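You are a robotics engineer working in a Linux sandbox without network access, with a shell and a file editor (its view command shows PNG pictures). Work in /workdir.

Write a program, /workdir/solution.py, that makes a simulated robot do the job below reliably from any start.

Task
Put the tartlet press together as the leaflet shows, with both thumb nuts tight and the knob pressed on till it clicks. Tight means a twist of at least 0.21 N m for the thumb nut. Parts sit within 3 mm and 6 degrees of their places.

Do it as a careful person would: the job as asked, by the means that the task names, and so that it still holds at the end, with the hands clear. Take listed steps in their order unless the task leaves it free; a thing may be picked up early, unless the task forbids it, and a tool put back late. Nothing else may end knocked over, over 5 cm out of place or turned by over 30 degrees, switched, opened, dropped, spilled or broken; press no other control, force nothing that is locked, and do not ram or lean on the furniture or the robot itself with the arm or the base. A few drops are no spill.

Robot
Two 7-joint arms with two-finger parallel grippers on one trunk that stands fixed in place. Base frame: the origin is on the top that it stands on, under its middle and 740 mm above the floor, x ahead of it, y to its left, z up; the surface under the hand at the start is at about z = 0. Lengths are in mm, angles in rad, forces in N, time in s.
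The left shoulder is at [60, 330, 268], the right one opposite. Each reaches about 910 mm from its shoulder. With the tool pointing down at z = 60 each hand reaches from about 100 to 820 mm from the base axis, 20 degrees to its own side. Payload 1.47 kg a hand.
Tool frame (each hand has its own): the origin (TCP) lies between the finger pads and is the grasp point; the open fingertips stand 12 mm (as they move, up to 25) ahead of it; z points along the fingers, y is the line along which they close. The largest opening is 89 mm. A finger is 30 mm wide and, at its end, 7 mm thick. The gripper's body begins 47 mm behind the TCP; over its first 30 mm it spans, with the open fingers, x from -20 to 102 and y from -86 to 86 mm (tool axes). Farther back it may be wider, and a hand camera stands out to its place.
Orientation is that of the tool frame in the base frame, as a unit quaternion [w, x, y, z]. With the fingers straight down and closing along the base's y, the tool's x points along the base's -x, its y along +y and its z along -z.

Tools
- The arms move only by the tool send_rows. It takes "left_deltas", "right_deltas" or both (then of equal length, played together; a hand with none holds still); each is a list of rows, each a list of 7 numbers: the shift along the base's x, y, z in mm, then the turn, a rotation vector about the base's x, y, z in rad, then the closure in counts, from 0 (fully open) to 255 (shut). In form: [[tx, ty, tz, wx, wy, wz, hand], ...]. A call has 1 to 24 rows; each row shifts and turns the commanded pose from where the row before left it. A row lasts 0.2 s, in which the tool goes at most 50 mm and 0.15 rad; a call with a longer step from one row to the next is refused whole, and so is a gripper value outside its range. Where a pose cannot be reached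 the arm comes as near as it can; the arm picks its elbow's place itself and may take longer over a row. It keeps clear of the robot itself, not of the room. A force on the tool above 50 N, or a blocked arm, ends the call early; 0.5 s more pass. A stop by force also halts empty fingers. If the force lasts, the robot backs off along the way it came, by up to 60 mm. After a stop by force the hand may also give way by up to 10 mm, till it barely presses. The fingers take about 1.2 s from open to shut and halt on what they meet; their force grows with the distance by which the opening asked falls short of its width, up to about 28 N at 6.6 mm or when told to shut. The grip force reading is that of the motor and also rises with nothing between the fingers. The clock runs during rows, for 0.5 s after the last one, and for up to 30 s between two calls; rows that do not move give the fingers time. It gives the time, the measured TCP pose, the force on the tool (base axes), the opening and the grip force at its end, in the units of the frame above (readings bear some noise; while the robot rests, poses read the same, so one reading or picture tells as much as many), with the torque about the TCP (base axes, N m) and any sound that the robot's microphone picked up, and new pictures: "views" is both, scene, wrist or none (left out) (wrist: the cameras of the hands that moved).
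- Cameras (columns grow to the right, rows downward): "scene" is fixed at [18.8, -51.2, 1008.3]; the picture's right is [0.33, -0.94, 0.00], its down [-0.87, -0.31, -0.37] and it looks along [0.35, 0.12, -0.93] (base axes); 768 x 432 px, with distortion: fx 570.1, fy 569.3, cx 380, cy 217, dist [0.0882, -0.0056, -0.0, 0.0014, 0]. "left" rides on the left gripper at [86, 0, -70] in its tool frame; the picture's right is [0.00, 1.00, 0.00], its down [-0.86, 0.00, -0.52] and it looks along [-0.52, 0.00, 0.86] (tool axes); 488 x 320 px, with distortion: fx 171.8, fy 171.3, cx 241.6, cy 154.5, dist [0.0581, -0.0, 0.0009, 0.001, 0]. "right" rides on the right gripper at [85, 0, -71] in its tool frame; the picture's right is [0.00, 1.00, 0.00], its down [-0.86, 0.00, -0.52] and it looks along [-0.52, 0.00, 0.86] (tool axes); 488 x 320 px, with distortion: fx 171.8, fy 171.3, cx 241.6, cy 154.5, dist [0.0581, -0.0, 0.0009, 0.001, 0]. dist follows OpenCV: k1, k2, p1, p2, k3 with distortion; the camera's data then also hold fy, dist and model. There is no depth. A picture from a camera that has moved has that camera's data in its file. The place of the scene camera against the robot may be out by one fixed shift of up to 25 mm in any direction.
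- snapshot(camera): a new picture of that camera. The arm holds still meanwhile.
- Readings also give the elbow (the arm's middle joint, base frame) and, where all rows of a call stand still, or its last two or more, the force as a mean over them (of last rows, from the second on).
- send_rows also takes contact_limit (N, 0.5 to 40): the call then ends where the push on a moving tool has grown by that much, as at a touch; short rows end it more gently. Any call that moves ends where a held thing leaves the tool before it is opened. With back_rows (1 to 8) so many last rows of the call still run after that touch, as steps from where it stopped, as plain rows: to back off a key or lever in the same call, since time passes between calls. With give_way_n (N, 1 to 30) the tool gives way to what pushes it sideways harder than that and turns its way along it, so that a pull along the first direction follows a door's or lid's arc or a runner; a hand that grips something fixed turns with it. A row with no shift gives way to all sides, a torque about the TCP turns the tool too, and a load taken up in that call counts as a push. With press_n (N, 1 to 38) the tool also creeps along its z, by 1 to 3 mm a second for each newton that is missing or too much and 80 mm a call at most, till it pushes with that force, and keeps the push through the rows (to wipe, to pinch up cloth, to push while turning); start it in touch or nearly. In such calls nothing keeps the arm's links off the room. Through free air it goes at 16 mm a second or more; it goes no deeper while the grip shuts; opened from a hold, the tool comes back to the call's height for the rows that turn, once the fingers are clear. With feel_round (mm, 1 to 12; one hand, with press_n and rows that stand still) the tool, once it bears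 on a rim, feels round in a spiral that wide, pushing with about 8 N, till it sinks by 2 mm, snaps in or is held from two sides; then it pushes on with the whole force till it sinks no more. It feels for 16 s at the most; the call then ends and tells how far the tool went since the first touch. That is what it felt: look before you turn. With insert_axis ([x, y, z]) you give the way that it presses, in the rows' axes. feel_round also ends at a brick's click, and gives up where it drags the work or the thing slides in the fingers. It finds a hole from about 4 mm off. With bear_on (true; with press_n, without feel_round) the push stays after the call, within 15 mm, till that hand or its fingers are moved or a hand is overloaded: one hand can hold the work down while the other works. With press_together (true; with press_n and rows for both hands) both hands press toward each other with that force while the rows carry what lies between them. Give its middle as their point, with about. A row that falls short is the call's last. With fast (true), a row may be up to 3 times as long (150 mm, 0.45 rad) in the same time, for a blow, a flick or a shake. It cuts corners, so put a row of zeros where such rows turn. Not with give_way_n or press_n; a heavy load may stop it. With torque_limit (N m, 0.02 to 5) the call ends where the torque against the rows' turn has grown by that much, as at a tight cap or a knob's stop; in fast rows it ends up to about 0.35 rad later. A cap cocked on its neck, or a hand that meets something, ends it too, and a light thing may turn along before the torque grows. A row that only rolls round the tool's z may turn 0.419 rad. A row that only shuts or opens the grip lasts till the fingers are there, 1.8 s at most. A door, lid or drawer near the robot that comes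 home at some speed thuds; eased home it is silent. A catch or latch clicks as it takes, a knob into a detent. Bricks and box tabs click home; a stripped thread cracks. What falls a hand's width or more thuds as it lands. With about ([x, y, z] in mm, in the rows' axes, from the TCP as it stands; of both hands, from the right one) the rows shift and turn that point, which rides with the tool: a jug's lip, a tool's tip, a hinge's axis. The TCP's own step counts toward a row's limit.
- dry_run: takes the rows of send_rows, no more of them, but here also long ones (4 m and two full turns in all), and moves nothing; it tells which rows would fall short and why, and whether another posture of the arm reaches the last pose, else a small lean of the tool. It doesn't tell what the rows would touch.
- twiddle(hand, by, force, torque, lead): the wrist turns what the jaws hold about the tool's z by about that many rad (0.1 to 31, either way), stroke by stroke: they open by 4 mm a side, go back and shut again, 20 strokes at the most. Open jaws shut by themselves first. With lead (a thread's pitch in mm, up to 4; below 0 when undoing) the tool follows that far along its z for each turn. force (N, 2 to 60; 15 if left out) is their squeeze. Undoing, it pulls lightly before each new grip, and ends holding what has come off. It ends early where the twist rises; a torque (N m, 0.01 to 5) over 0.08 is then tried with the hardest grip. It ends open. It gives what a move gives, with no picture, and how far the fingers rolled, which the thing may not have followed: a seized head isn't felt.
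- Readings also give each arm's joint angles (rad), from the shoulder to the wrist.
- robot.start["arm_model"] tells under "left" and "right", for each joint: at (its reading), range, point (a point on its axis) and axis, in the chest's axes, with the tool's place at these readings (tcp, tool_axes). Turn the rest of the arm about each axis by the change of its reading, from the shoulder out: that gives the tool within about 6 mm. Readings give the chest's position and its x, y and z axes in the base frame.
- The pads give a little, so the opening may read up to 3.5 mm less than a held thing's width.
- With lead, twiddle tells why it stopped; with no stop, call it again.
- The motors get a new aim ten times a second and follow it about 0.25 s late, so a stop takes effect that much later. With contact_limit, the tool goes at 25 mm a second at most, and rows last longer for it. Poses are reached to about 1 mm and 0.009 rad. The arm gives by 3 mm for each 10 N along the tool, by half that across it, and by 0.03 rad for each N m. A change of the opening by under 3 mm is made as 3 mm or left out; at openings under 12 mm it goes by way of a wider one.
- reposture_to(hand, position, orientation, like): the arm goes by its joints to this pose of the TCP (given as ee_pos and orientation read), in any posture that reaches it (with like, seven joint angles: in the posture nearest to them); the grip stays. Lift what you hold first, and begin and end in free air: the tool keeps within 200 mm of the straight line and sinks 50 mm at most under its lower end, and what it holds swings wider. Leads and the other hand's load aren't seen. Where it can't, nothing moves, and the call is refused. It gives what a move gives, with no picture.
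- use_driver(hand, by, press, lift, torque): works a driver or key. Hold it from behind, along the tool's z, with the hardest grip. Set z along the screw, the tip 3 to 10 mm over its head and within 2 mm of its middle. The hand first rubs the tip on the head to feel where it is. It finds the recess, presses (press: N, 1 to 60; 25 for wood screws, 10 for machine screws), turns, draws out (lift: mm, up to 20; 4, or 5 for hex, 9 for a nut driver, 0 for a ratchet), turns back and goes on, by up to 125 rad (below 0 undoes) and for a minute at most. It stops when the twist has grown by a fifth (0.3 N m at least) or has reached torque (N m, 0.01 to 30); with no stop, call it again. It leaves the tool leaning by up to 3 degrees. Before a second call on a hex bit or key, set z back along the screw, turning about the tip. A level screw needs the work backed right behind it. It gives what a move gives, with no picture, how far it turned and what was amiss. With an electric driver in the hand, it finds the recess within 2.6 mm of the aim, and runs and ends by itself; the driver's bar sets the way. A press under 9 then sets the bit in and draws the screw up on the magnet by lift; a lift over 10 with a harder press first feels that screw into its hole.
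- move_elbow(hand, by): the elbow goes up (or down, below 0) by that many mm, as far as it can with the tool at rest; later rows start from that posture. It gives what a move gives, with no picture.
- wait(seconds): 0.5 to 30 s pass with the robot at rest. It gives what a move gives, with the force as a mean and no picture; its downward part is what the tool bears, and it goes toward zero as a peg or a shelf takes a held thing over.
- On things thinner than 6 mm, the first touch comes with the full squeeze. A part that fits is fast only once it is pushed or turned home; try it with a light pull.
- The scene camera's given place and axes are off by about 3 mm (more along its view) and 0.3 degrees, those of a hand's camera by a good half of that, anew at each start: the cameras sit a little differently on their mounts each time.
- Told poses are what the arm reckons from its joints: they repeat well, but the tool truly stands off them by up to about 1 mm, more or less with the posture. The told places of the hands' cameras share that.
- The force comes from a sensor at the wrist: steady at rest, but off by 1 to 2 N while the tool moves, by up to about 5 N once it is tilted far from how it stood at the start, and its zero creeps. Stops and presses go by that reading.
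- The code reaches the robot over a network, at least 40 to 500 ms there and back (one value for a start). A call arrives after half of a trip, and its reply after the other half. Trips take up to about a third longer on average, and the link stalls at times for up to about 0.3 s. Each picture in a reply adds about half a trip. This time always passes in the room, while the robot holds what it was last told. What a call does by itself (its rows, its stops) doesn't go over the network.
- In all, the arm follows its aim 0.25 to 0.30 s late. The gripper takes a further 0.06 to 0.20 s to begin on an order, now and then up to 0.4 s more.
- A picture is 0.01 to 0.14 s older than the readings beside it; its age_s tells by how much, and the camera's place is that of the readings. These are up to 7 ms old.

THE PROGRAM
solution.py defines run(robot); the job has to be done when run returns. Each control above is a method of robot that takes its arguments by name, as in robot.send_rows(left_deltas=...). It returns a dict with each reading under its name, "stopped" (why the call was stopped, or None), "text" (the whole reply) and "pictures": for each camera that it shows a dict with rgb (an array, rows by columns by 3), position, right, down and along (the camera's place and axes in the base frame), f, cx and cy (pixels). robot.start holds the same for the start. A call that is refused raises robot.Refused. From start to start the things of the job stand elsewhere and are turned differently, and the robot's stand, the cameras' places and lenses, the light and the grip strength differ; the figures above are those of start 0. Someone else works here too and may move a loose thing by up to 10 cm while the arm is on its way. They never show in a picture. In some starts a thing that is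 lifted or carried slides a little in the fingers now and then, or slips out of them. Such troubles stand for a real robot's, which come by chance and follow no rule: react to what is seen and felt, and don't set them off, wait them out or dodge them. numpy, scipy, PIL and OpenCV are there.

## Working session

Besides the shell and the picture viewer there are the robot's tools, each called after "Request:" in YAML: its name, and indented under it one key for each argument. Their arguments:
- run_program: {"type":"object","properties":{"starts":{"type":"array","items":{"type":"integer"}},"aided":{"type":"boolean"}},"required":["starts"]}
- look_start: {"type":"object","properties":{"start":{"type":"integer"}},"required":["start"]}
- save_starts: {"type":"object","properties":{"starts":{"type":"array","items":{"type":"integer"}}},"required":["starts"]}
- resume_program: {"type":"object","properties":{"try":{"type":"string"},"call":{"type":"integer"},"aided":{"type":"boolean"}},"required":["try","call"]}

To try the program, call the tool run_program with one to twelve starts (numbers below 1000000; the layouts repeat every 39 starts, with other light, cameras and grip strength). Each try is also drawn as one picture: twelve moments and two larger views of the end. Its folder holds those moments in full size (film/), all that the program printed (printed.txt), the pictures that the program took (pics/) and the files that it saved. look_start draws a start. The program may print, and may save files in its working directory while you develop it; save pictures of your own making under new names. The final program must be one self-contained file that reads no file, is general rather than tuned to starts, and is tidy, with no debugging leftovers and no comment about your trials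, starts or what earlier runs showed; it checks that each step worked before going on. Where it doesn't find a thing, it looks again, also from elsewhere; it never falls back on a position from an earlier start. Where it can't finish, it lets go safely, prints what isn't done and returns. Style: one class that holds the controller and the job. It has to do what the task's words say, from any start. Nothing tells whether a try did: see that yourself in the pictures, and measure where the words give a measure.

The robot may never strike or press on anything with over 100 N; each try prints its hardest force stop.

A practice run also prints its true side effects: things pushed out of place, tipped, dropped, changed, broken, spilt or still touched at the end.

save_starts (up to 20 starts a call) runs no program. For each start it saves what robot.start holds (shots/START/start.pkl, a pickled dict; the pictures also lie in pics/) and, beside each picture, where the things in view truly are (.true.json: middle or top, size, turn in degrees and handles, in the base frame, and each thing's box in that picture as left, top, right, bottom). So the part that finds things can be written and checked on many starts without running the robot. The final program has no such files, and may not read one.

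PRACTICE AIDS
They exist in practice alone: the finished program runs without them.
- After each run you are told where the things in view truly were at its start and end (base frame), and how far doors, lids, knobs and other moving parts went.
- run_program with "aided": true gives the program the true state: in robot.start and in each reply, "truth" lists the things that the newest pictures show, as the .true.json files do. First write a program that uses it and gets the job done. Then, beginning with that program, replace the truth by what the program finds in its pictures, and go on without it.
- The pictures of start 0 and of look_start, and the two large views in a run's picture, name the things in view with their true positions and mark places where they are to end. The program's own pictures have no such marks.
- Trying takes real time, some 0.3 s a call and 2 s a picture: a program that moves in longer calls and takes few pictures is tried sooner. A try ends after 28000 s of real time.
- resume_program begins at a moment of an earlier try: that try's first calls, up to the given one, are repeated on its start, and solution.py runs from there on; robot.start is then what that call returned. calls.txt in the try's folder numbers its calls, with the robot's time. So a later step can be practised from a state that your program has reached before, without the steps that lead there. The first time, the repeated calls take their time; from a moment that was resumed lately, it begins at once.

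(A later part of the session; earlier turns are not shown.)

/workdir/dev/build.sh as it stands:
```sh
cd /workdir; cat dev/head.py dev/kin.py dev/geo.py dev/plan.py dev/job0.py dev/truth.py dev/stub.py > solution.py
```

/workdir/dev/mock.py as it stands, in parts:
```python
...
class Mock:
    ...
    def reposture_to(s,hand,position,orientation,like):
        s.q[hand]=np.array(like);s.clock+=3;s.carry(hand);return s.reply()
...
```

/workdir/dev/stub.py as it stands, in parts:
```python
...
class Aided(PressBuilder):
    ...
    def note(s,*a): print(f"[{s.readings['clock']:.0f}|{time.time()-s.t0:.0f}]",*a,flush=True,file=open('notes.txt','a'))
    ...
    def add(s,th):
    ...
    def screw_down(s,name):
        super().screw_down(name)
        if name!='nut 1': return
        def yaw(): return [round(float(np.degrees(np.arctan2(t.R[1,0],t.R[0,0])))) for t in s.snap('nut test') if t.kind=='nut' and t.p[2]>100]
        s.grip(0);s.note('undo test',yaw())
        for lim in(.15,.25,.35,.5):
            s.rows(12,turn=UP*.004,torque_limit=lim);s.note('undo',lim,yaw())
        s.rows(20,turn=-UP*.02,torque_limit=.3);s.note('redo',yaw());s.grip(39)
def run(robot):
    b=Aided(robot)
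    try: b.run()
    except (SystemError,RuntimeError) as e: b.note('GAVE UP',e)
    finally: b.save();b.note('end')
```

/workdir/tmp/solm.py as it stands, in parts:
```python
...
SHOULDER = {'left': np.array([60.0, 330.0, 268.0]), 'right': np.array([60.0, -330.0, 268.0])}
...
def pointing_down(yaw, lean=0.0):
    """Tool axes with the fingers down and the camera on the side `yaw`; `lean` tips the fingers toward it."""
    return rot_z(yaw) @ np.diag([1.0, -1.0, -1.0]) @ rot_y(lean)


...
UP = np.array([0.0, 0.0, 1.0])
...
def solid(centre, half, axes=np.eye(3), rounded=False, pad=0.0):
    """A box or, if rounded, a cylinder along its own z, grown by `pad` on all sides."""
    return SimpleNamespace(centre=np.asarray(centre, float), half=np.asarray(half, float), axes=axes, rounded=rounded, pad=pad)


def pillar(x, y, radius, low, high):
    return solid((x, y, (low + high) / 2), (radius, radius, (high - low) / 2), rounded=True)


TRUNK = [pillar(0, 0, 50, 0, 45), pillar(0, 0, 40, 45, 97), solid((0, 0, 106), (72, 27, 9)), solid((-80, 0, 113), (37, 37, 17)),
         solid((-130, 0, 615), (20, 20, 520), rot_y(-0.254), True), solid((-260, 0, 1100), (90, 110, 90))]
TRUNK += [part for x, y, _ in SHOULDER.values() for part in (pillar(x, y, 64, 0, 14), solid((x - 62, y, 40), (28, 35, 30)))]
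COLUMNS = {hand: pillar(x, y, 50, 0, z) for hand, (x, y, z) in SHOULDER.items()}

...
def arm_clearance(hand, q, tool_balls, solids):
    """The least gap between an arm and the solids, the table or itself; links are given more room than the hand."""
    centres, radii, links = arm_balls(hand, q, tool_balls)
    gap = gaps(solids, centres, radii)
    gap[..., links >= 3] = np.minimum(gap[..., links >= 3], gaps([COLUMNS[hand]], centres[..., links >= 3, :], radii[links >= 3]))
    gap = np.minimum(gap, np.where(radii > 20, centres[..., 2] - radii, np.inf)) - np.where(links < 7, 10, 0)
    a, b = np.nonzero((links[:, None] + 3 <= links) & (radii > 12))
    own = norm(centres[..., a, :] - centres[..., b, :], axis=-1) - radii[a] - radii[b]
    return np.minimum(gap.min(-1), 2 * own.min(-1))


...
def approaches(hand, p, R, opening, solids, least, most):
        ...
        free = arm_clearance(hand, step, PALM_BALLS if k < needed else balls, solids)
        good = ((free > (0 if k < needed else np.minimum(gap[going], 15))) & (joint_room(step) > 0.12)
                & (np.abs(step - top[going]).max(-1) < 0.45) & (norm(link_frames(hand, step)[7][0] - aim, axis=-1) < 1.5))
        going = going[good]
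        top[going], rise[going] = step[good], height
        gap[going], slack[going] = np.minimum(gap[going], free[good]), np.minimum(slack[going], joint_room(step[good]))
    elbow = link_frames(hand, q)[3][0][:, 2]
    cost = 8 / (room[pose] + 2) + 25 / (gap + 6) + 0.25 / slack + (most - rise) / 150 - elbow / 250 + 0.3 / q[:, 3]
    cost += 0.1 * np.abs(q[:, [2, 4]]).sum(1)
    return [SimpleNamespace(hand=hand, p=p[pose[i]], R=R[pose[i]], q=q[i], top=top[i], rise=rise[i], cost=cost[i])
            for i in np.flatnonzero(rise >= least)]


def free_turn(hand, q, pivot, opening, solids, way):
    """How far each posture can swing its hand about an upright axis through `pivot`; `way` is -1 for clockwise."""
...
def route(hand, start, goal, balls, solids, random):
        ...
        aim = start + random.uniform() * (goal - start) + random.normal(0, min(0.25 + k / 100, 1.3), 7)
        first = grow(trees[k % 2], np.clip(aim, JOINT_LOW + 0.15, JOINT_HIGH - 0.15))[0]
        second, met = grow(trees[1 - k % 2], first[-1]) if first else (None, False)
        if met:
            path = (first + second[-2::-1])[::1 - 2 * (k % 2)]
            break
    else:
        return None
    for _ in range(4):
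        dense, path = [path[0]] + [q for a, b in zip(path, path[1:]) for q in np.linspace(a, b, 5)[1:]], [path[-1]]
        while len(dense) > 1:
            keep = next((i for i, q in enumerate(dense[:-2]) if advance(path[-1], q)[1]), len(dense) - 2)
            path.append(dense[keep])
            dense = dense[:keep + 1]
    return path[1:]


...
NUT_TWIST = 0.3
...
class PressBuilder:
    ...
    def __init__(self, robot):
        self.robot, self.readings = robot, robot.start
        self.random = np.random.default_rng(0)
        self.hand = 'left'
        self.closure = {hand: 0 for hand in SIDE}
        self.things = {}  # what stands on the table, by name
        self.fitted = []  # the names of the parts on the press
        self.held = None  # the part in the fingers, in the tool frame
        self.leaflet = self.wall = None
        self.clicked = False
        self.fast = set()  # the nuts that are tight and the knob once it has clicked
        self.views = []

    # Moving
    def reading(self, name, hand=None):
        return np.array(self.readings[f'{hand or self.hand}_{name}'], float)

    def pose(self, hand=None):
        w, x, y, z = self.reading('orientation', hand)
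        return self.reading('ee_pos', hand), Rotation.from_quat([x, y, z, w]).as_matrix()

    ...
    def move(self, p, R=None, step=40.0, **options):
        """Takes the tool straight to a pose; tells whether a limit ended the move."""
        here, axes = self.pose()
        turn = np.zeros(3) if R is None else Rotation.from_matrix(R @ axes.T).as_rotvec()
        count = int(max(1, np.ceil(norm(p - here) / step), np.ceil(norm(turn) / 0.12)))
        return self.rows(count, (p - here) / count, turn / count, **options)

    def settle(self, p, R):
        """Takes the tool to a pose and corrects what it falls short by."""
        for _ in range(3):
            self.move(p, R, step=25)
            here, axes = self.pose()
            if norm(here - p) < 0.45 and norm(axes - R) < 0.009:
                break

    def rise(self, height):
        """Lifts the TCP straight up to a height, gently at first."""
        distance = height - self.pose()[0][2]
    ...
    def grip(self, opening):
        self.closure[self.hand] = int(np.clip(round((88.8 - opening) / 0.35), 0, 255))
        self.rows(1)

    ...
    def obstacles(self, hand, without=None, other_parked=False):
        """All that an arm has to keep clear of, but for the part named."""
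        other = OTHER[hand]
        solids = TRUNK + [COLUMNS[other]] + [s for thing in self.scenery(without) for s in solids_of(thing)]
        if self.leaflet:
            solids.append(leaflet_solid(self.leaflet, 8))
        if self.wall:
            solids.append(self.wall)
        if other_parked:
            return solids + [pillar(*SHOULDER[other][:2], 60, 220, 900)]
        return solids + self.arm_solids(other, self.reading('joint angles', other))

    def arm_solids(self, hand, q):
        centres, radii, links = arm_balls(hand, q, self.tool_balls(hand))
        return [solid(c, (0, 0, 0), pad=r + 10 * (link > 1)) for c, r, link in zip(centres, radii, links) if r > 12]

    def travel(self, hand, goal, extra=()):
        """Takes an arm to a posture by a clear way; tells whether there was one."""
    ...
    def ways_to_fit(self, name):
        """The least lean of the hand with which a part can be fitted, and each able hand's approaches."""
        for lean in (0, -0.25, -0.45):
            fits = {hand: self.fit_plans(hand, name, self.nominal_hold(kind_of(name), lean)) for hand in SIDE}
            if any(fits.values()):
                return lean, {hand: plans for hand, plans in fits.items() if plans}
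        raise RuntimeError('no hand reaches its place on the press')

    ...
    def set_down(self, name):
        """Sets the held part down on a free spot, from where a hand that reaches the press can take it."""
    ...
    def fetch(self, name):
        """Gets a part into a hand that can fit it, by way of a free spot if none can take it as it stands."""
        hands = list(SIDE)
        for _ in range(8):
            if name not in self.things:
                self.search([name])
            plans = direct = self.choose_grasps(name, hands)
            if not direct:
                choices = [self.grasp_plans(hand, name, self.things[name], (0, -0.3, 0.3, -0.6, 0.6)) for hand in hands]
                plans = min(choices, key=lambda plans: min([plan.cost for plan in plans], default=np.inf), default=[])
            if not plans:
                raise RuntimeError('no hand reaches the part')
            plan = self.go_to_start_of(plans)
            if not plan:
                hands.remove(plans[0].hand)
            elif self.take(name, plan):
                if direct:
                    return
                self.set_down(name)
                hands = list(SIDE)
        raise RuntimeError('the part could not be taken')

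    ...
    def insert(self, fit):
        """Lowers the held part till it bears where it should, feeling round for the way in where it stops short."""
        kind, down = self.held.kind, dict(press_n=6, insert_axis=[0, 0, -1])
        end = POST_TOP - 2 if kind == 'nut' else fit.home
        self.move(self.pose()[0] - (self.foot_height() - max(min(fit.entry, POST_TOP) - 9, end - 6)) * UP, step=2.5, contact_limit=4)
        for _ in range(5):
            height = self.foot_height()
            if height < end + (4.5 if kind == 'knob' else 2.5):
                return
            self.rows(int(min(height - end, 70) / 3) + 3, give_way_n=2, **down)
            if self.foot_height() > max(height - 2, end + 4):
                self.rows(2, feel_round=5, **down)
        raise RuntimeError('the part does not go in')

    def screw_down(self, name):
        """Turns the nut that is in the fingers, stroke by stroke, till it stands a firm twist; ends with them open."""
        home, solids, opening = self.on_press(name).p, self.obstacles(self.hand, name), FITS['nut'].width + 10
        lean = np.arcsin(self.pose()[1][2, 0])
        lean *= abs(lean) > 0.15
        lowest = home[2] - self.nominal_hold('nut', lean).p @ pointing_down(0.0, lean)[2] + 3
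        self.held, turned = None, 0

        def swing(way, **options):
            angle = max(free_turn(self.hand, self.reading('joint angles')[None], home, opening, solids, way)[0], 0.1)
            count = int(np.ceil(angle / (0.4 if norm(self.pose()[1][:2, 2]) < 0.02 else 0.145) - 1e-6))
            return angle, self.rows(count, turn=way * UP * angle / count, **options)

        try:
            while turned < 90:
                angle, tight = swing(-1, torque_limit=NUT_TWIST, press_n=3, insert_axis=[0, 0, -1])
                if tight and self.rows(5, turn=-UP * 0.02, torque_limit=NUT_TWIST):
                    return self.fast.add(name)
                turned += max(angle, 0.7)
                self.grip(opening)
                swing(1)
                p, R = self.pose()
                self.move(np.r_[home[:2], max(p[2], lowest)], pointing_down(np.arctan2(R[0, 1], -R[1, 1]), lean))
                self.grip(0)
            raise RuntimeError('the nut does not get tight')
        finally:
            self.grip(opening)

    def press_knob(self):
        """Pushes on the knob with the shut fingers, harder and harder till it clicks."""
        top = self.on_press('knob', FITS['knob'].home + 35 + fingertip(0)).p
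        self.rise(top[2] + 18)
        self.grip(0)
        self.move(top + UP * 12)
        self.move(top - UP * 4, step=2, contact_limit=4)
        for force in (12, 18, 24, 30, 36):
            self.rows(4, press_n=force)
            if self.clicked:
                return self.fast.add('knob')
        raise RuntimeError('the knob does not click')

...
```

```bash
cd /workdir; cat dev/truth.py dev/stub.py dev/mock.py dev/camlib.py dev/show.sh; cat tmp/cs.py; ls tmp | head -80; ls runs
```

```text
NAMES={'tartlet press base':'base','press die':'die','fluted tartlet tin':'tin','press punch':'punch','spacer sleeve':'sleeve','press bridge':'bridge','guide bush':'bush','stop ring':'ring','thumb nut':'nut','palm knob':'knob','leaflet':'leaflet','peg rack':'rack'}
def true_thing(t):
    k=NAMES.get(t['name'])
    if k is None: return None
    R=rot_z(np.radians(t['yaw']));p=np.array([*t['centre'][:2],t['foot_top_z'][0]],float)
    if k=='leaflet': p=p-R[:,1]*96.5
    th=thing_at(k,p,R);th.tilt=t['tilt'];th.centre=np.array(t['centre']);return th


import pickle,time
class Aided(PressBuilder):
    def __init__(s,robot):
        super().__init__(robot);s.log=[];s.t0=time.time();s.tag='start'
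        for cam,pic in robot.start['pictures'].items(): s.log.append(dict(tag='start',cam=cam,pic=pic,truth=robot.start['truth'],st={k:v for k,v in robot.start.items() if k not in('pictures','truth')}))
    def note(s,*a): print(f"[{s.readings['clock']:.0f}|{time.time()-s.t0:.0f}]",*a,flush=True,file=open('notes.txt','a'))
    def command(s,control,**k):
        try: return super().command(control,**k)
        except s.robot.Refused as e: s.note('REFUSED',e,k.get('hand'),s.reading('joint angles',k.get('hand')).round(2).tolist(),np.round(k.get('like',0),2).tolist());raise
        finally:
            r=s.readings;extra={a:b for a,b in r.items() if not(a.startswith(('left','right','chest')) or a in('truth','text','pictures','clock','stopped','arm_model'))}
            opt={a:b for a,b in k.items() if a in('contact_limit','press_n','feel_round','torque_limit')}
            if opt or extra or r['stopped']: s.note('   ',opt,s.reading('ee_pos'),'F',s.reading('contact_force'),'T',s.reading('torque'),'w',s.reading('gripper_width'),(r['stopped'] or '')[:110],extra or '')
    def reposture(s,hand,q):
        ok=super().reposture(hand,q);d=np.abs(s.reading('joint angles',hand)-q).max()
        if d>.15: s.note('posture off',hand,round(d,2),q.round(2),s.reading('joint angles',hand))
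        return ok
    def go_to_start_of(s,plans):
        p=super().go_to_start_of(plans)
        if not p: s.note('NO WAY',len(plans));return p
        s.note('plan',p.hand,p.p.round(),'yaw',round(np.arctan2(p.R[1,0],p.R[0,0]),2),'lean',round(np.arcsin(p.R[2,0]),2),'q',p.q.round(2),'rise',round(p.rise),'cost',round(p.cost,1));return p
    def snap(s,tag,cam=None):
        cam=cam or s.hand;r=s.robot.snapshot(camera=cam)
        s.log.append(dict(tag=tag,cam=cam,pic=r['pictures'][cam],truth=r['truth'],st={k:v for k,v in s.readings.items() if k not in('pictures','truth','text')},held=s.held and vars(s.held),fitted=list(s.fitted),things={k:vars(v) for k,v in s.things.items()}))
        th=[t for t in map(true_thing,r['truth']) if t]
        for t in th:
            if t.kind=='base':
                if t.R[:,0]@s.things['base'].R[:,0]<0: t.R=t.R@HALF_TURN
        return th
    def save(s): pickle.dump(s.log,open('log.pkl','wb'))
    def survey(s):
        T=pickle.load(open('/workdir/tmp/allt.pkl','rb'));now=[t for t in s.robot.start['truth']]
        key=lambda L:sum(min([norm(np.subtract(a['centre'],b['centre'])) for b in L if b['name']==a['name']]+[50]) for a in now)
        L=min(T.values(),key=key);s.add([t for t in map(true_thing,L) if t])
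        for h in SIDE:
            s.hand=h;p,R=s.pose()
            if p[2]<340: s.move(np.r_[p[:2],340])
        s.park('left');s.park('right');s.snap('parked','scene')
        for h,spots in(('right',[((300,-350),0.),((200,-100),-1.6),((-50,-550),-2.4)]),('left',[((300,350),0.),((200,100),1.6),((-50,550),2.4)])):
            s.hand=h
            for xy,yaw in spots:
                plans=approaches(h,np.tile([*xy,380.],(3,1)),pointing_down(yaw+np.array([0,.5,-.5]),.4),88,s.obstacles(h,other_parked=True),10,10)
                if plans and s.go_to_start_of(plans): s.add(s.snap('survey'))
        s.note('things',sorted(s.things))
    def add(s,th):
        for t in th:
            if t.kind=='leaflet':
                s.leaflet=lf=t;a=np.round(np.arctan2(lf.R[1,1],lf.R[0,1])/(np.pi/4))*np.pi/4;n=rot_z(a)[:,0]
                d=max((lf.p+lf.R@(x,193,0))@n for x in(-210,210));s.wall=solid(n*(d+300)+UP*700,(300,2000,900),rot_z(a),pad=10)
            elif t.kind in('nut','sleeve'):
                if not any(u.kind==t.kind and norm(u.p-t.p)<15 for u in s.things.values()):
                    free=[n for n in(t.kind+' 1',t.kind+' 2') if n not in s.things and n not in s.fitted]
                    if free: s.things[free[0]]=t
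            else: s.things[t.kind]=t
    def see_again(s,name):
        old=s.things[name];th=[t for t in s.snap('pick '+name) if t.kind==old.kind and t.p[2]<15 and not any(n!=name and u.kind==t.kind and norm(u.p-t.p)<10 for n,u in s.things.items())]
        if not th: s.note('not seen',name);del s.things[name];return False
        t=min(th,key=lambda t:norm(t.p-old.p))
        if t.R[:,0]@old.R[:,0]<0: t.R=t.R@HALF_TURN
        if norm(t.p-old.p)>3: s.note('MOVED',name,old.p,t.p,'tcp',s.pose()[0])
        if t.tilt>10: s.note('TILTED',name,t.tilt);raise SystemError('tilted')
        s.things[name]=t;return True
    def update_held(s,th):
        p,R=s.pose();th=[t for t in th if t.kind==s.held.kind and norm(t.centre-p)<70]
        if th:
            t=min(th,key=lambda t:norm(t.centre-p));H=max(z for _,o in SHAPES[t.kind].get('turned',[(0,[(0,16)])]) for _,z in o)
            m=R.T@(t.centre-p)-s.held.R[:,2]*H/2
            if norm(m-s.held.p)>1.8 or t.tilt>1: s.note('SLID',t.kind,s.held.p.round(1),m.round(1),'tilt',t.tilt,'yaw',np.degrees(np.arctan2(t.R[1,0],t.R[0,0])-np.arctan2(R[1,0],R[0,0])).round())
            if norm(m-s.held.p)>1.8: s.held.p=m*(1,0,1)
    def see_held(s): s.update_held(s.snap('held '+s.held.kind))
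    def see_press(s):
        th=s.snap('press '+(s.held.kind if s.held else ''));s.held and s.update_held(th)
        for t in th:
            if t.kind=='base':
                if norm(t.p-s.things['base'].p)>2: s.note('BASE MOVED',t.p,s.things['base'].p)
                s.things['base']=t
        return True
    def see_fitted(s,name):
        th=s.snap('fitted '+name);b=s.things['base'];s.note('FITTED',name,[(t.kind,(b.R.T@(t.p-b.p)).round(1).tolist(),t.tilt) for t in th if t.kind in(kind_of(name),'punch') and norm(t.p[:2]-b.p[:2])<100]);s.save();return True
    def on_table(s,spots,r): return spots[:,0]>120
    def search(s,names):
        name=names[0];c=getattr(s,'lost_at',np.array([300,0,0.]))
        for k in range(4):
            for h in(s.hand,OTHER[s.hand]):
                xy=c[:2]+s.random.normal(0,50*k,2)
                plans=approaches(h,np.tile([*xy,260.],(24,1)),pointing_down(YAWS),88,s.obstacles(h,other_parked=True),10,10)
                if plans: break
            else: continue
            if not s.go_to_start_of(plans): continue
            s.grip(88);s.snap('search scene','scene')
            th=[t for t in s.snap('search '+name) if t.kind==kind_of(name) and not any(u.kind==t.kind and norm(u.p-t.p)<10 for u in s.scenery())]
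            if th:
                s.note('FOUND',name,th[0].centre,'tilt',th[0].tilt,'foot',th[0].p[2]);s.things[name]=th[0]
                if th[0].tilt>10 or th[0].p[2]>14: raise SystemError('fallen')
                return
        raise SystemError('not found')
    def screw_down(s,name):
        super().screw_down(name)
        if name!='nut 1': return
        def yaw(): return [round(float(np.degrees(np.arctan2(t.R[1,0],t.R[0,0])))) for t in s.snap('nut test') if t.kind=='nut' and t.p[2]>100]
        s.grip(0);s.note('undo test',yaw())
        for lim in(.15,.25,.35,.5):
            s.rows(12,turn=UP*.004,torque_limit=lim);s.note('undo',lim,yaw())
        s.rows(20,turn=-UP*.02,torque_limit=.3);s.note('redo',yaw());s.grip(39)
def run(robot):
    b=Aided(robot)
    try: b.run()
    except (SystemError,RuntimeError) as e: b.note('GAVE UP',e)
    finally: b.save();b.note('end')
import sys,pickle,time,importlib,os
sys.path[:0]=['/workdir','/workdir/tmp']
S=importlib.import_module(os.environ.get('MOD','solution'));globals().update({k:v for k,v in vars(S).items() if not k.startswith('__')})
INV={v:k for k,v in NAMES.items()}
class Mock:
    class Refused(Exception): pass
    def __init__(s,n):
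        st=pickle.load(open(f'/workdir/shots/{n}/start.pkl','rb'));s.T=pickle.load(open('/workdir/tmp/allt.pkl','rb'))[n]
        s.th=[t for t in map(true_thing,s.T) if t];s.q={h:np.array(st[h+'_joint angles']) for h in SIDE};s.w={h:88.8 for h in SIDE};s.clock=0;s.held=None;s.turn=0;s.calls=0
        s.start=s.reply();s.start['pictures']={}
    def truth(s):
        H={'die':24,'tin':22,'punch':117,'sleeve':80,'bridge':16,'nut':14,'bush':24,'ring':10.5,'knob':35}
        return [t for t in s.T if t['name']=='leaflet']+[dict(name=INV[t.kind],centre=list(t.p+t.R[:,2]*H.get(t.kind,0)/2),yaw=np.degrees(np.arctan2(t.R[1,0],t.R[0,0])),tilt=round(np.degrees(np.arccos(min(1,t.R[2,2])))),foot_top_z=[t.p[2],0]) for t in s.th if t.kind!='leaflet']
    def reply(s,stopped=None):
        r=dict(stopped=stopped,clock=s.clock,truth=s.truth());s.calls+=1
        for h in SIDE:
            p,R=link_frames(h,s.q[h])[7];r.update({h+'_ee_pos':p,h+'_orientation':np.roll(Rotation.from_matrix(R).as_quat(),1),h+'_joint angles':s.q[h],h+'_gripper_width':s.w[h],h+'_contact_force':[0,0,0],h+'_torque':[0,0,0]})
        return r
    def carry(s,h):
        if s.held and s.held[0]==h:
            p,R=link_frames(h,s.q[h])[7];_,t,a,B=s.held;t.p=p+R@a;t.R=R@B
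    heard=None
    def snapshot(s,camera): return dict(pictures={camera:None},truth=s.truth())
    def reposture_to(s,hand,position,orientation,like):
        s.q[hand]=np.array(like);s.clock+=3;s.carry(hand);return s.reply()
    def send_rows(s,left_deltas=None,right_deltas=None,contact_limit=None,torque_limit=None,**k):
        h='left' if left_deltas else 'right';p,R=link_frames(h,s.q[h])[7];s.clock+=.7
        for row in left_deltas or right_deltas:
            assert norm(row[:3])<=50 and norm(row[3:6])<=(.419 if norm(row[:3])<1e-9 else .15),row
            w=88.8-.35*row[6]
            if s.held and s.held[0]==h:
                if w>s.w[h]+1: s.held=None;s.w[h]=w
            else:
                s.w[h]=w
                for t in s.th:
                    if t.kind in FITS and w<FITS[t.kind].width and norm((t.p-p)[:2])<22 and t.p[2]<p[2]<t.p[2]+FITS[t.kind].tip+45:
                        s.held=(h,t,R.T@(t.p-p),R.T@t.R);s.w[h]=FITS[t.kind].width
            p=p+row[:3];R=Rotation.from_rotvec(row[3:6]).as_matrix()@R;s.clock+=.2
            if torque_limit:
                s.turn-=row[5];p=p+UP*row[5]*14/48
                if s.turn>48: return s.reply('asked')
            elif contact_limit: s.turn=0
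            stop=None
            if k.get('press_n') and not torque_limit: p=p-UP*4
            if (contact_limit or k.get('press_n') and not torque_limit) and s.held:
                t=s.held[1];f=p+R@s.held[2];b=[u for u in s.th if u.kind=='base'][0]
                z=({'nut':132}.get(t.kind,FITS[t.kind].home) if norm((f-b.p)[:2])<70 else 0)
                if f[2]<z: p=p+UP*(z-f[2]);stop='asked' if contact_limit else None
            s.q[h]=follow(h,s.q[h],p,R,2)[-1];s.carry(h)
            if joint_room(s.q[h])<0: raise SystemError(f'joint limit {s.q[h].round(2)}')
            if stop: return s.reply(stop)
        return dict(s.reply(),heard='snap' if k.get('press_n',0)>20 else None)
for n in map(int,sys.argv[1:]):
    m=Mock(n);b=Aided(m);b.save=lambda:0;b.screw_down=lambda *a:PressBuilder.screw_down(b,*a);t0=time.time();print('==== layout',n)
    if not os.environ.get('V'): b.note=lambda *a:print('  ',*a[:7],*a[9:]) if a[0] in('NO WAY','REFUSED','SLID','not seen') or (a[0]=='plan' and(a[6] not in(0,.4) or a[12]>5)) else None
    b.survey()
    for name in STEPS:
        if name in b.things:
            try: b.do_step(name)
            except (RuntimeError,SystemError) as e: print('FAILED',e);break
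        else: b.fitted.append(name)
    print('   clock',round(m.clock),'calls',m.calls,'cpu',round(time.time()-t0),flush=True)
import numpy as np, cv2
def proj(c,P):
    P=np.asarray(P,float); d=P-c['position']
    x=d@c['right'];y=d@c['down'];z=d@c['along']
    z=np.where(z<1e-3,1e-3,z)
    x=x/z;y=y/z;k1,k2,p1,p2,k3=c['dist'];r2=x*x+y*y
    f=1+r2*(k1+r2*(k2+r2*k3))
    xd=x*f+2*p1*x*y+p2*(r2+2*x*x);yd=y*f+p1*(r2+2*y*y)+2*p2*x*y
    return np.stack([c['f']*xd+c['cx'],c['fy']*yd+c['cy']],-1)
def rect(c,o,u,v,w,h,k=5,grid=10):
    """picture of plane o + a u + b v, a in +-w, b in +-h (b up)"""
    a=np.arange(-w*k,w*k)/k;b=-np.arange(-h*k,h*k)/k
    A,B=np.meshgrid(a,b)
    P=np.asarray(o,float)+A[...,None]*np.asarray(u,float)+B[...,None]*np.asarray(v,float)
    q=proj(c,P).astype(np.float32)
    im=cv2.remap(np.ascontiguousarray(c['rgb'][:,:,::-1]),q[...,0],q[...,1],cv2.INTER_CUBIC)
    if grid:
        ov=im.copy()
        for g in range(-(w//grid)*grid,w+1,grid): cv2.line(ov,(int((g+w)*k),0),(int((g+w)*k),im.shape[0]),(0,255,255) if g==0 else (255,255,255),1)
        for g in range(-(h//grid)*grid,h+1,grid): cv2.line(ov,(0,int((g+h)*k)),(im.shape[1],int((g+h)*k)),(0,255,255) if g==0 else (255,255,255),1)
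        im=cv2.addWeighted(im,.7,ov,.3,0)
    return im
f=$1/notes.txt; [ -f $f ] || f=$1/printed.txt
sed -e "s/{'stopped in row.*//" -e 's/stopped in row \([0-9]*\) ([a-z]* hand): the force on the tool changed.*/TOUCH@\1/' -e 's/stopped in row \([0-9]*\) ([a-z]* hand): the torque grew.*/TWIST@\1/' -e "s/'//g" -e 's/  */ /g' -e 's/torque_limit/tq/;s/contact_limit/cl/;s/press_n/pn/' $f | cut -c1-170
import sys,pickle,cv2,numpy as np
def sheet(ims,cols,out='/workdir/tmp/a.png'):
    h=max(i.shape[0] for i in ims);w=max(i.shape[1] for i in ims);rows=-(-len(ims)//cols);S=np.zeros((rows*h,cols*w,3),np.uint8)
    for k,i in enumerate(ims): S[k//cols*h:k//cols*h+i.shape[0],k%cols*w:k%cols*w+i.shape[1]]=i
    cv2.imwrite(out,S)
def lab(im,t):
    im=np.ascontiguousarray(im);cv2.putText(im,t,(3,13),0,.45,(0,0,0),3);cv2.putText(im,t,(3,13),0,.45,(0,255,255),1);return im
if __name__=='__main__':
    L=pickle.load(open(f'/workdir/runs/{sys.argv[1]}/log.pkl','rb'))
    if len(sys.argv)<3: print([(i,e['tag']) for i,e in enumerate(L)])
    else: sheet([lab(L[int(i)]['pic']['rgb'][:,:,::-1],i+' '+L[int(i)]['tag']) for i in sys.argv[3:]],int(sys.argv[2]))
a.png
aided008.py
allt.pkl
b.png
col.py
cs.py
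dbg.py
feas.py
feas2.py
k.py
leaf0.png
lf.py
lib.py
m1.txt
m2.txt
map.png
map.py
mast.py
mock.txt
noroute31.pkl
noroute9.pkl
probe.pkl
probe.py
probe2.py
probe3.py
sheet.py
sheet0.png
sheet10.png
sheet20.png
sheet30.png
solm.py
stall.py
stat.py
z1.py
003_start0
004_start0
005_start22
006_start22
007_start0
007_start22
007_start4
008_start12
008_start14
008_start18
008_start2
008_start21
008_start26
008_start27
008_start29
008_start31
008_start36
008_start7
008_start9
009_start36
010_start1
010_start3
010_start6
010_start8
```

View /workdir/start0/pics/000_scene.png

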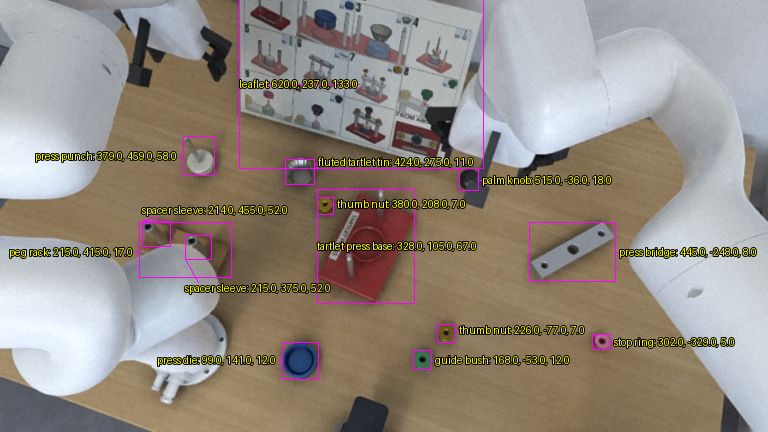

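```bash
cd /workdir; python - <<'E'
import re
def sub(f,a,b,n=1):
    s=open(f).read();assert s.count(a)>=1,(f,a);open(f,'w').write(s.replace(a,b) if n==0 else s.replace(a,b,n))
g='dev/geo.py'
sub(g,'''def pillar(x, y, radius, low, high):
    return solid((x, y, (low + high) / 2), (radius, radius, (high - low) / 2), rounded=True)
''','''def pillar(x, y, radius, low, high, pad=0.0):
    return solid((x, y, (low + high) / 2), (radius, radius, (high - low) / 2), rounded=True, pad=pad)
''')
sub(g,"TRUNK = [pillar(0, 0, 50, 0, 45),","BODY_MARGIN = 25.0  # the arms' controller keeps this far from the robot's own body\nTRUNK = [pillar(0, 0, 50, 0, 45, 6),")
sub(g,'''TRUNK += [part for x, y, _ in SHOULDER.values() for part in (pillar(x, y, 64, 0, 14), solid((x - 62, y, 40), (28, 35, 30)))]
COLUMNS = {hand: pillar(x, y, 50, 0, z) for''','''TRUNK += [pillar(x, y, 64, 0, 14, BODY_MARGIN) for x, y, _ in SHOULDER.values()]
TRUNK += [solid((x - 62, y, 40), (28, 35, 30), pad=BODY_MARGIN) for x, y, _ in SHOULDER.values()]
COLUMNS = {hand: pillar(x, y, 50, 0, z, BODY_MARGIN) for''')
sub(g,"- radii[a] - radii[b]\n","- radii[a] - radii[b] - BODY_MARGIN * (links[a] == 0)\n")
sub('dev/plan.py',"    cost += 0.1 * np.abs(q[:, [2, 4]]).sum(1)\n","    cost += 0.1 * np.abs(q[:, [2, 4]]).sum(1) + (q[:, 5] < 0.2)\n")
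j='dev/job0.py'
sub(j,"pad=r + 10 * (link > 1))","pad=r + BODY_MARGIN)")
sub(j,"pillar(*SHOULDER[other][:2], 60, 220, 900)","pillar(*SHOULDER[other][:2], 60, 220, 900, BODY_MARGIN)")
sub(j,'''            if norm(here - p) < 0.45 and norm(axes - R) < 0.009:
                break
''','''            if norm(here - p) < 0.45 and norm(axes - R) < 0.009:
                break
        if norm(here - p) > 2.5:
            raise RuntimeError('the arm fell short of its aim')
''')
sub(j,'''        for _ in range(4):
            best = cost.argmin()
            if self.travel(hand, tops[best]):
                return plans[best]
            cost[np.abs(tops - tops[best]).max(1) < 0.8] += 20
        return None
''','''        for _ in range(5):
            best = cost.argmin()
            if self.travel(hand, tops[best]) and self.can_descend(plans[best].rise):
                return plans[best]
            cost[np.abs(tops - tops[best]).max(1) < 0.6] += 20
        return None

    def can_descend(self, distance):
        rows = [[0, 0, -float(distance) / 4, 0, 0, 0, self.closure[self.hand]]] * 4
        return not distance or 'fall short' not in self.robot.dry_run(**{f'{self.hand}_deltas': rows})['text']
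''')
sub(j,"        for lean in (0, -0.25, -0.45):\n            fits","        for lean in (0, -0.25, -0.45)[min(self.dead_ends.count(name), 2):]:\n            fits")
sub(j,"            if not plan:\n                return self.set_down(name)","            if not plan:\n                self.dead_ends.append(name)\n                return self.set_down(name)")
sub(j,"        self.views = []\n","        self.dead_ends = []  # a part's name for each time that no way to its place was found\n        self.views = []\n")
s=open(j).read()
a=s.index("        self.held, turned = None, 0\n");b=s.index("    def press_knob")
s=s[:a]+'''        self.held, turned = None, 0

        def swing(way, less=0.0, **options):
            angle = max(free_turn(self.hand, self.reading('joint angles')[None], home, opening, solids, way)[0] - less, 0.1)
            count = int(np.ceil(angle / (0.4 if norm(self.pose()[1][:2, 2]) < 0.02 else 0.145) - 1e-6))
            return angle, self.rows(count, turn=way * UP * angle / count, **options)

        try:
            while turned < 75:
                if self.rows(5, turn=-UP * 0.02, torque_limit=NUT_TWIST):
                    return self.fast.add(name)
                angle, tight = swing(-1, torque_limit=NUT_TWIST, press_n=3, insert_axis=[0, 0, -1])
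                if tight and self.rows(5, turn=-UP * 0.02, torque_limit=NUT_TWIST):
                    return self.fast.add(name)
                turned += max(angle, 0.9)
                self.grip(opening)
                swing(1)
                p, R = self.pose()
                self.move(np.r_[home[:2], max(p[2], lowest)], pointing_down(np.arctan2(R[0, 1], -R[1, 1]), lean))
                self.grip(0)
            raise RuntimeError('the nut does not get tight')
        finally:
            self.grip(opening)

'''+s[b:]
s=s.replace("def swing(way, less=0.0, **options)","def swing(way, **options)").replace("way)[0] - less, 0.1)","way)[0], 0.1)")
open(j,'w').write(s)
s=open('dev/stub.py').read()
a=s.index("    def screw_down(s,name):");b=s.index("def run(robot)")
s=s[:a]+'''    def can_descend(s,d):
        ok=super().can_descend(d)
        if not ok: s.note('DRY SHORT',s.hand,s.pose()[0].round(),d)
        return ok
    def do_step(s,name):
        if time.time()-s.t0>2400: raise SystemError('too long')
        super().do_step(name)
'''+s[b:]
open('dev/stub.py','w').write(s)
sub('dev/mock.py',"    def reposture_to(","    def dry_run(s,**k): return dict(text='ok')\n    def reposture_to(")
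E
sh dev/build.sh; sh dev/show.sh runs/008_start18 | grep -n "tq" | sed -n '1,4p;50,62p'; cp solution.py tmp/solm.py; cd tmp; (MOD=solm python ../dev/mock.py $(seq 0 2 38) > m1.txt 2>&1 &) ; (MOD=solm python ../dev/mock.py $(seq 1 2 37) > m2.txt 2>&1 &); sleep 5
```

```text
58:[383|423] {tq: 0.3, pn: 3} [146.1 97.7 151.1] F [ 1.2 -2.4 2.8] T [-0.11 -0.1 0.02] w 28.8 
59:[396|435] {tq: 0.3, pn: 3} [146.2 97.5 148.9] F [-0.8 0.1 0.2] T [-0.04 0.02 0.03] w 28.8 
60:[407|447] {tq: 0.3, pn: 3} [146. 98. 147.5] F [-3.9 -0.2 2.8] T [-0.12 0.18 0.03] w 28.8 
61:[419|460] {tq: 0.3, pn: 3} [146.1 97.9 147. ] F [-0.9 1.8 3.4] T [-0.01 -0.01 0.03] w 28.8 
120:[738|864] {tq: 0.3, pn: 3} [140.7 222. 147.8] F [-0.8 0.7 2. ] T [-0.03 -0.04 0.02] w 28.3 
121:[744|871] {tq: 0.3, pn: 3} [140.7 221.6 147.6] F [-4.4 -0.8 1.7] T [ 0.01 -0.07 0.02] w 28.8 
122:[750|878] {tq: 0.3, pn: 3} [141.1 222.3 147.2] F [0.8 0.7 1.8] T [ 0. -0.06 0.02] w 28.8 
123:[755|885] {tq: 0.3, pn: 3} [140.8 221.7 148.1] F [0.5 1.4 4.6] T [-0.02 -0.09 0.02] w 28.8 
124:[762|895] {tq: 0.3, pn: 3} [140.8 222.2 147.6] F [3.7 3. 4.6] T [ 0.01 -0.11 0.03] w 28.3 
125:[768|904] {tq: 0.3, pn: 3} [140.7 221.7 147. ] F [-0.2 1. 1.9] T [-0.04 -0.06 0.03] w 27.6 
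126:[774|911] {tq: 0.3, pn: 3} [140.7 221.7 147.4] F [0.1 0.6 2.1] T [-0.02 -0.07 0.03] w 27.6 
127:[780|919] {tq: 0.3, pn: 3} [140.6 221.9 147.1] F [-0.2 0.9 2. ] T [ 0. -0.06 0.02] w 28.3 
128:[786|926] {tq: 0.3, pn: 3} [141. 222.5 148. ] F [1. 0.5 2.2] T [-0.02 -0.05 0.03] w 28.8 
129:[792|931] {tq: 0.3, pn: 3} [141.1 222. 147.7] F [-0.5 1.1 2.3] T [-0.01 -0.03 0.04] w 28.8 
130:[797|936] {tq: 0.3, pn: 3} [140.8 222.1 147.6] F [-1. 1.5 4.9] T [-0.02 -0.08 0.03] w 28.8 
131:[804|944] {tq: 0.3, pn: 3} [140.4 221.5 147.1] F [ 1.8 -1.4 1.9] T [-0.04 -0.07 0.03] w 28.3 
132:[810|950] {tq: 0.3, pn: 3} [141. 222.2 148. ] F [-2.7 3.1 3.1] T [-0.04 -0.07 0.03] w 27.6 
```

```bash
cd /workdir; sh dev/show.sh runs/008_start18 | sed -n '50,112p' | cut -c1-130; sh dev/show.sh runs/008_start18 | tail -5; ls runs/008_start18; grep -n -i "crack\|heard" runs/008_start18/*.txt | head
```

```text
[322|352] plan right [144. 161. 128.] yaw 1.61 lean -0.0 q [ 1.02 0.23 0.39 2.08 -0.12 0.85 -0.12] rise 110 cost -0.1
[331|365] {cl: 4} [144.4 160.4 151.2] F [-0.5 0. -2. ] T [ 0.02 -0.06 0. ] w 34.0 
[334|369] {pn: 6} [143.8 160.8 128.1] F [-2.1 -0.1 0.3] T [ 0.22 -0.02 0.11] w 34.0 
[338|374] FITTED bridge [(punch, [-1.0, 0.0, 35.0], 0), (bridge, [0.0, 0.0, 101.0], 0)]
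[351|385] plan left [394. 236. 27.] yaw 1.83 lean 0.0 q [ 0.99 0.06 -0.7 2.69 0.09 0.41 2.04] rise 190 cost 1.4
[362|394] {cl: 4} [394.2 236.3 27.8] F [-0.3 0. 0.1] T [ 0.01 -0.05 0. ] w 46.7 
[372|407] plan left [146. 98. 145.] yaw 1.57 lean -0.0 q [ 1.18 -0.72 0.04 2.9 0.03 0.97 2.76] rise 75 cost 1.9
[379|416] {cl: 4} [145.8 98. 153.2] F [ 2.2 -1.7 0. ] T [-0.07 -0.04 0.01] w 28.8 
[383|423] {tq: 0.3, pn: 3} [146.1 97.7 151.1] F [ 1.2 -2.4 2.8] T [-0.11 -0.1 0.02] w 28.8 
[396|435] {tq: 0.3, pn: 3} [146.2 97.5 148.9] F [-0.8 0.1 0.2] T [-0.04 0.02 0.03] w 28.8 
[407|447] {tq: 0.3, pn: 3} [146. 98. 147.5] F [-3.9 -0.2 2.8] T [-0.12 0.18 0.03] w 28.8 
[419|460] {tq: 0.3, pn: 3} [146.1 97.9 147. ] F [-0.9 1.8 3.4] T [-0.01 -0.01 0.03] w 28.8 
[431|473] {tq: 0.3, pn: 3} [145.8 98.3 145.9] F [-4.3 2.1 4.9] T [-0.11 0.09 0.03] w 27.6 
[443|491] {tq: 0.3, pn: 3} [145.8 98.3 145.2] F [ 0.6 -0.4 0.2] T [ 0.02 -0.04 -0.01] w 27.6 
[455|507] {tq: 0.3, pn: 3} [145.9 97.9 146. ] F [-0.5 -1.1 0. ] T [0.01 0.05 0.02] w 28.1 TWIST@14
[456|509] {tq: 0.3} [146. 97.9 146. ] F [0. 0.2 0.2] T [-0.02 -0.01 0. ] w 28.1 TWIST@3
[458|513] undo test [-178]
[462|519] {tq: 0.15} [145.9 97.9 146. ] F [-0.1 0.1 -0.1] T [-0.02 0.01 -0.1 ] w 27.6 
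[462|520] undo 0.15 [-178]
[466|527] {tq: 0.25} [145.7 97.8 145.9] F [0. 0.1 0.2] T [ 0.02 0.03 -0.29] w 27.6 
[466|528] undo 0.25 [-178]
[471|536] {tq: 0.35} [145.6 97.7 145.8] F [-0.1 1. 0. ] T [-0.17 -0.07 -0.42] w 28.1 
[471|537] undo 0.35 [-178]
[475|544] {tq: 0.5} [145.5 97.7 145.6] F [0.8 0.1 0. ] T [ 0.19 0.1 -0.32] w 28.1 
[475|545] undo 0.5 [-177]
[478|550] {tq: 0.3} [145.8 97.8 145.6] F [-0.1 0.4 0.5] T [-0.02 0.02 0.01] w 27.6 TWIST@6
[478|551] redo [-177]
[481|556] FITTED nut 1 [(punch, [-1.0, 0.0, 35.0], 0), (nut, [62.0, -0.2, 117.0], 0)]
[484|559] plan left [366. 379. 27.] yaw -1.83 lean 0.0 q [ 0.87 -0.12 -1.09 2.82 -0.27 0.39 -1.8 ] rise 190 cost 5.7
[494|567] {cl: 4} [365.5 379.5 26.8] F [0.1 0.2 0.1] T [-0.01 0.01 -0.01] w 46.7 
[506|582] REFUSED it found no way there; nothing moved left [1.13, -0.72, -0.52, 2.6, 1.2, 0.01, -0.96] [1.39, -0.73, -0.45, 2.62,
[506|583] REFUSED it found no way there; nothing moved left [1.13, -0.72, -0.52, 2.6, 1.2, 0.01, -0.96] [1.3, -0.73, -0.47, 2.62, 
[515|593] plan left [142. 222. 144.] yaw 1.31 lean -0.0 q [ 1.65 -0.64 -0.45 2.81 2.82 -0.95 -0.36] rise 75 cost 4.5
[522|603] {cl: 4} [140.8 222. 152. ] F [-0.3 0.2 -0.2] T [ 0. -0.01 0. ] w 27.6 TOUCH@6
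[523|605] {tq: 0.3, pn: 3} [140.8 222. 152. ] F [-0.2 0. 0. ] T [-0.03 0.01 0.02] w 27.6 
[529|611] {tq: 0.3, pn: 3} [141. 221.8 151.4] F [-0.5 0.3 2.7] T [-0.01 0.05 0.04] w 27.6 
[535|618] {tq: 0.3, pn: 3} [140.8 221.8 150.5] F [-1. 0.8 2.7] T [0. 0.05 0.03] w 28.3 
[541|624] {tq: 0.3, pn: 3} [140.8 221.8 149. ] F [-1. 0.7 2.7] T [0.01 0. 0.03] w 28.8 
[547|630] {tq: 0.3, pn: 3} [141.1 221.9 148.2] F [-1. 1. 3.] T [-0.02 0.02 0.04] w 28.8 
[552|636] {tq: 0.3, pn: 3} [140.6 222.1 147.8] F [-0.4 0.9 3. ] T [-0.02 0.04 0.04] w 28.8 
[558|643] {tq: 0.3, pn: 3} [140.7 221.8 147.9] F [-1.1 1.3 2.7] T [-0.01 0.05 0.04] w 28.3 
[564|652] {tq: 0.3, pn: 3} [140.8 222.1 146.9] F [-0.7 1. 3. ] T [-0.01 0.03 0.04] w 27.6 
[571|659] {tq: 0.3, pn: 3} [140.9 222.2 147.6] F [-3.9 -0.2 2.8] T [-0.11 -0.02 0.03] w 27.6 
[577|666] {tq: 0.3, pn: 3} [141. 222.2 147.2] F [0.1 1. 2.5] T [-0.01 0.02 0.03] w 28.3 
[583|672] {tq: 0.3, pn: 3} [140.6 221.5 148.1] F [1.2 0.6 2.7] T [-0.01 0.02 0.04] w 28.8 
[589|680] {tq: 0.3, pn: 3} [140.7 222.3 147.5] F [-0.2 1.6 2.6] T [0. 0.01 0.03] w 28.8 
[595|688] {tq: 0.3, pn: 3} [140.6 221.6 147.5] F [0.7 2. 5.2] T [-0.05 0. 0.02] w 28.8 
[602|695] {tq: 0.3, pn: 3} [140.7 222.2 147.1] F [0.6 1. 2.5] T [-0.03 0. 0.04] w 28.3 
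[607|702] {tq: 0.3, pn: 3} [140.7 222.3 146.9] F [4.4 3.3 2.8] T [-0.07 0.05 0.04] w 27.6 
[614|710] {tq: 0.3, pn: 3} [140.5 221.2 147.8] F [ 3.2 -1.4 1.5] T [0.03 0.03 0.02] w 27.6 
[620|717] {tq: 0.3, pn: 3} [140.9 222.1 147.3] F [0.2 1.4 2.4] T [-0.06 0.05 0.02] w 28.3 
[625|724] {tq: 0.3, pn: 3} [140.7 221.7 147.4] F [0.3 1.4 5.3] T [-0.05 0.03 0.04] w 28.8 
[632|730] {tq: 0.3, pn: 3} [140.8 222.2 146.7] F [0.8 0.4 2.3] T [-0.02 -0.01 0.04] w 28.8 
[637|737] {tq: 0.3, pn: 3} [141.1 222.6 147.7] F [3.6 2.9 2.6] T [-0.02 0.04 0.04] w 28.8 
[644|744] {tq: 0.3, pn: 3} [141.1 222.9 146.7] F [0.3 1. 2. ] T [-0.05 0.03 0.04] w 28.3 
[650|751] {tq: 0.3, pn: 3} [140.8 221.9 147.6] F [-0.7 0.6 2.4] T [-0.05 0.03 0.04] w 27.6 
[656|758] {tq: 0.3, pn: 3} [140.9 222. 147.3] F [-0.8 0.7 2. ] T [-0.03 0.04 0.03] w 27.6 
[662|765] {tq: 0.3, pn: 3} [140.8 221.8 147.4] F [-0.7 0.8 2.2] T [-0.08 0.03 0.04] w 28.3 
[667|772] {tq: 0.3, pn: 3} [140.7 222.3 147.3] F [-0.7 0.9 2.3] T [-0.07 0.01 0.04] w 28.8 
[673|778] {tq: 0.3, pn: 3} [140.9 222.3 147.2] F [-1. 0.8 2.2] T [-0.1 0. 0.03] w 28.8 
[679|785] {tq: 0.3, pn: 3} [140.9 222.4 148. ] F [-1.4 1.2 5.1] T [-0.06 0. 0.03] w 28.8 
[685|794] {tq: 0.3, pn: 3} [140.8 222.2 147.6] F [-1. 0.4 2.4] T [-0.04 0.01 0.03] w 28.3 
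[691|801] {tq: 0.3, pn: 3} [140.7 221.7 147.1] F [-1. 0.6 2. ] T [-0.05 0.01 0.04] w 27.6 
[5180|6632] {tq: 0.3, pn: 3} [140.9 222.1 147.6] F [-1. -1.1 1.6] T [ 0.18 -0.07 0.1 ] w 27.6 
[5186|6639] {tq: 0.3, pn: 3} [141. 221.9 147.7] F [-0.4 -1.2 1.5] T [ 0.17 -0.06 0.07] w 27.6 
nut 2: the nut does not get tight
[5194|6649] GAVE UP the nut 2 could not be fitted
[5194|6649] end
calls.txt
film
film.png
log.pkl
pics
printed.txt
solution.py
```

```bash
cd /workdir; python - <<'E'
import pickle
L=pickle.load(open('runs/008_start18/log.pkl','rb'))
for e in L[-12:]:
    print(e['tag'],round(e['st']['clock']),[(t['centre'],t['yaw'],t['tilt']) for t in e['truth'] if t['name']=='thumb nut'])
E
grep -n "" runs/008_start18/calls.txt | sed -n '330,350p' | cut -c1-250
```

```text
fitted nut 1 481 [([146.0, 98.0, 124.0], -177.0, 0), ([366.0, 379.0, 7.0], -66.0, 0)]
pick nut 2 487 [([146.0, 98.0, 124.0], -177.0, 0), ([366.0, 379.0, 7.0], -66.0, 0)]
pick nut 2 488 [([146.0, 98.0, 124.0], -177.0, 0), ([366.0, 379.0, 7.0], -66.0, 0)]
pick nut 2 494 [([146.0, 98.0, 124.0], -177.0, 0), ([366.0, 379.0, 7.0], -66.0, 0)]
held nut 499 [([146.0, 98.0, 124.0], -177.0, 0), ([366.0, 379.0, 7.0], -67.0, 0)]
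press nut 515 [([146.0, 98.0, 124.0], -177.0, 0), ([142.0, 222.0, 199.0], 113.0, 0)]
press nut 516 [([146.0, 98.0, 124.0], -177.0, 0), ([141.0, 222.0, 150.0], 113.0, 0)]
press  1292 [([146.0, 98.0, 124.0], -176.0, 0), ([141.0, 222.0, 129.0], 149.0, 0)]
press  2068 [([146.0, 98.0, 124.0], -176.0, 0), ([141.0, 222.0, 127.0], -177.0, 0)]
press  2856 [([146.0, 98.0, 124.0], -176.0, 0), ([141.0, 222.0, 124.0], -148.0, 0)]
press  3637 [([146.0, 98.0, 124.0], -175.0, 0), ([141.0, 222.0, 124.0], 104.0, 0)]
press  4413 [([146.0, 98.0, 124.0], -175.0, 0), ([141.0, 222.0, 124.0], 104.0, 0)]
330:330 517.6 s send_rows
331:331 518.5 s send_rows
332:332 519.5 s send_rows
333:333 522.0 s send_rows
334:334 523.0 s send_rows
335:335 524.4 s send_rows
336:336 525.4 s send_rows
337:337 526.4 s send_rows
338:338 528.0 s send_rows
339:339 529.0 s send_rows
340:340 530.4 s send_rows
341:341 531.4 s send_rows
342:342 532.3 s send_rows
343:343 534.0 s send_rows
344:344 535.0 s send_rows
345:345 536.4 s send_rows
346:346 537.4 s send_rows
347:347 538.3 s send_rows
348:348 539.9 s send_rows
349:349 540.9 s send_rows
350:350 542.1 s send_rows
```

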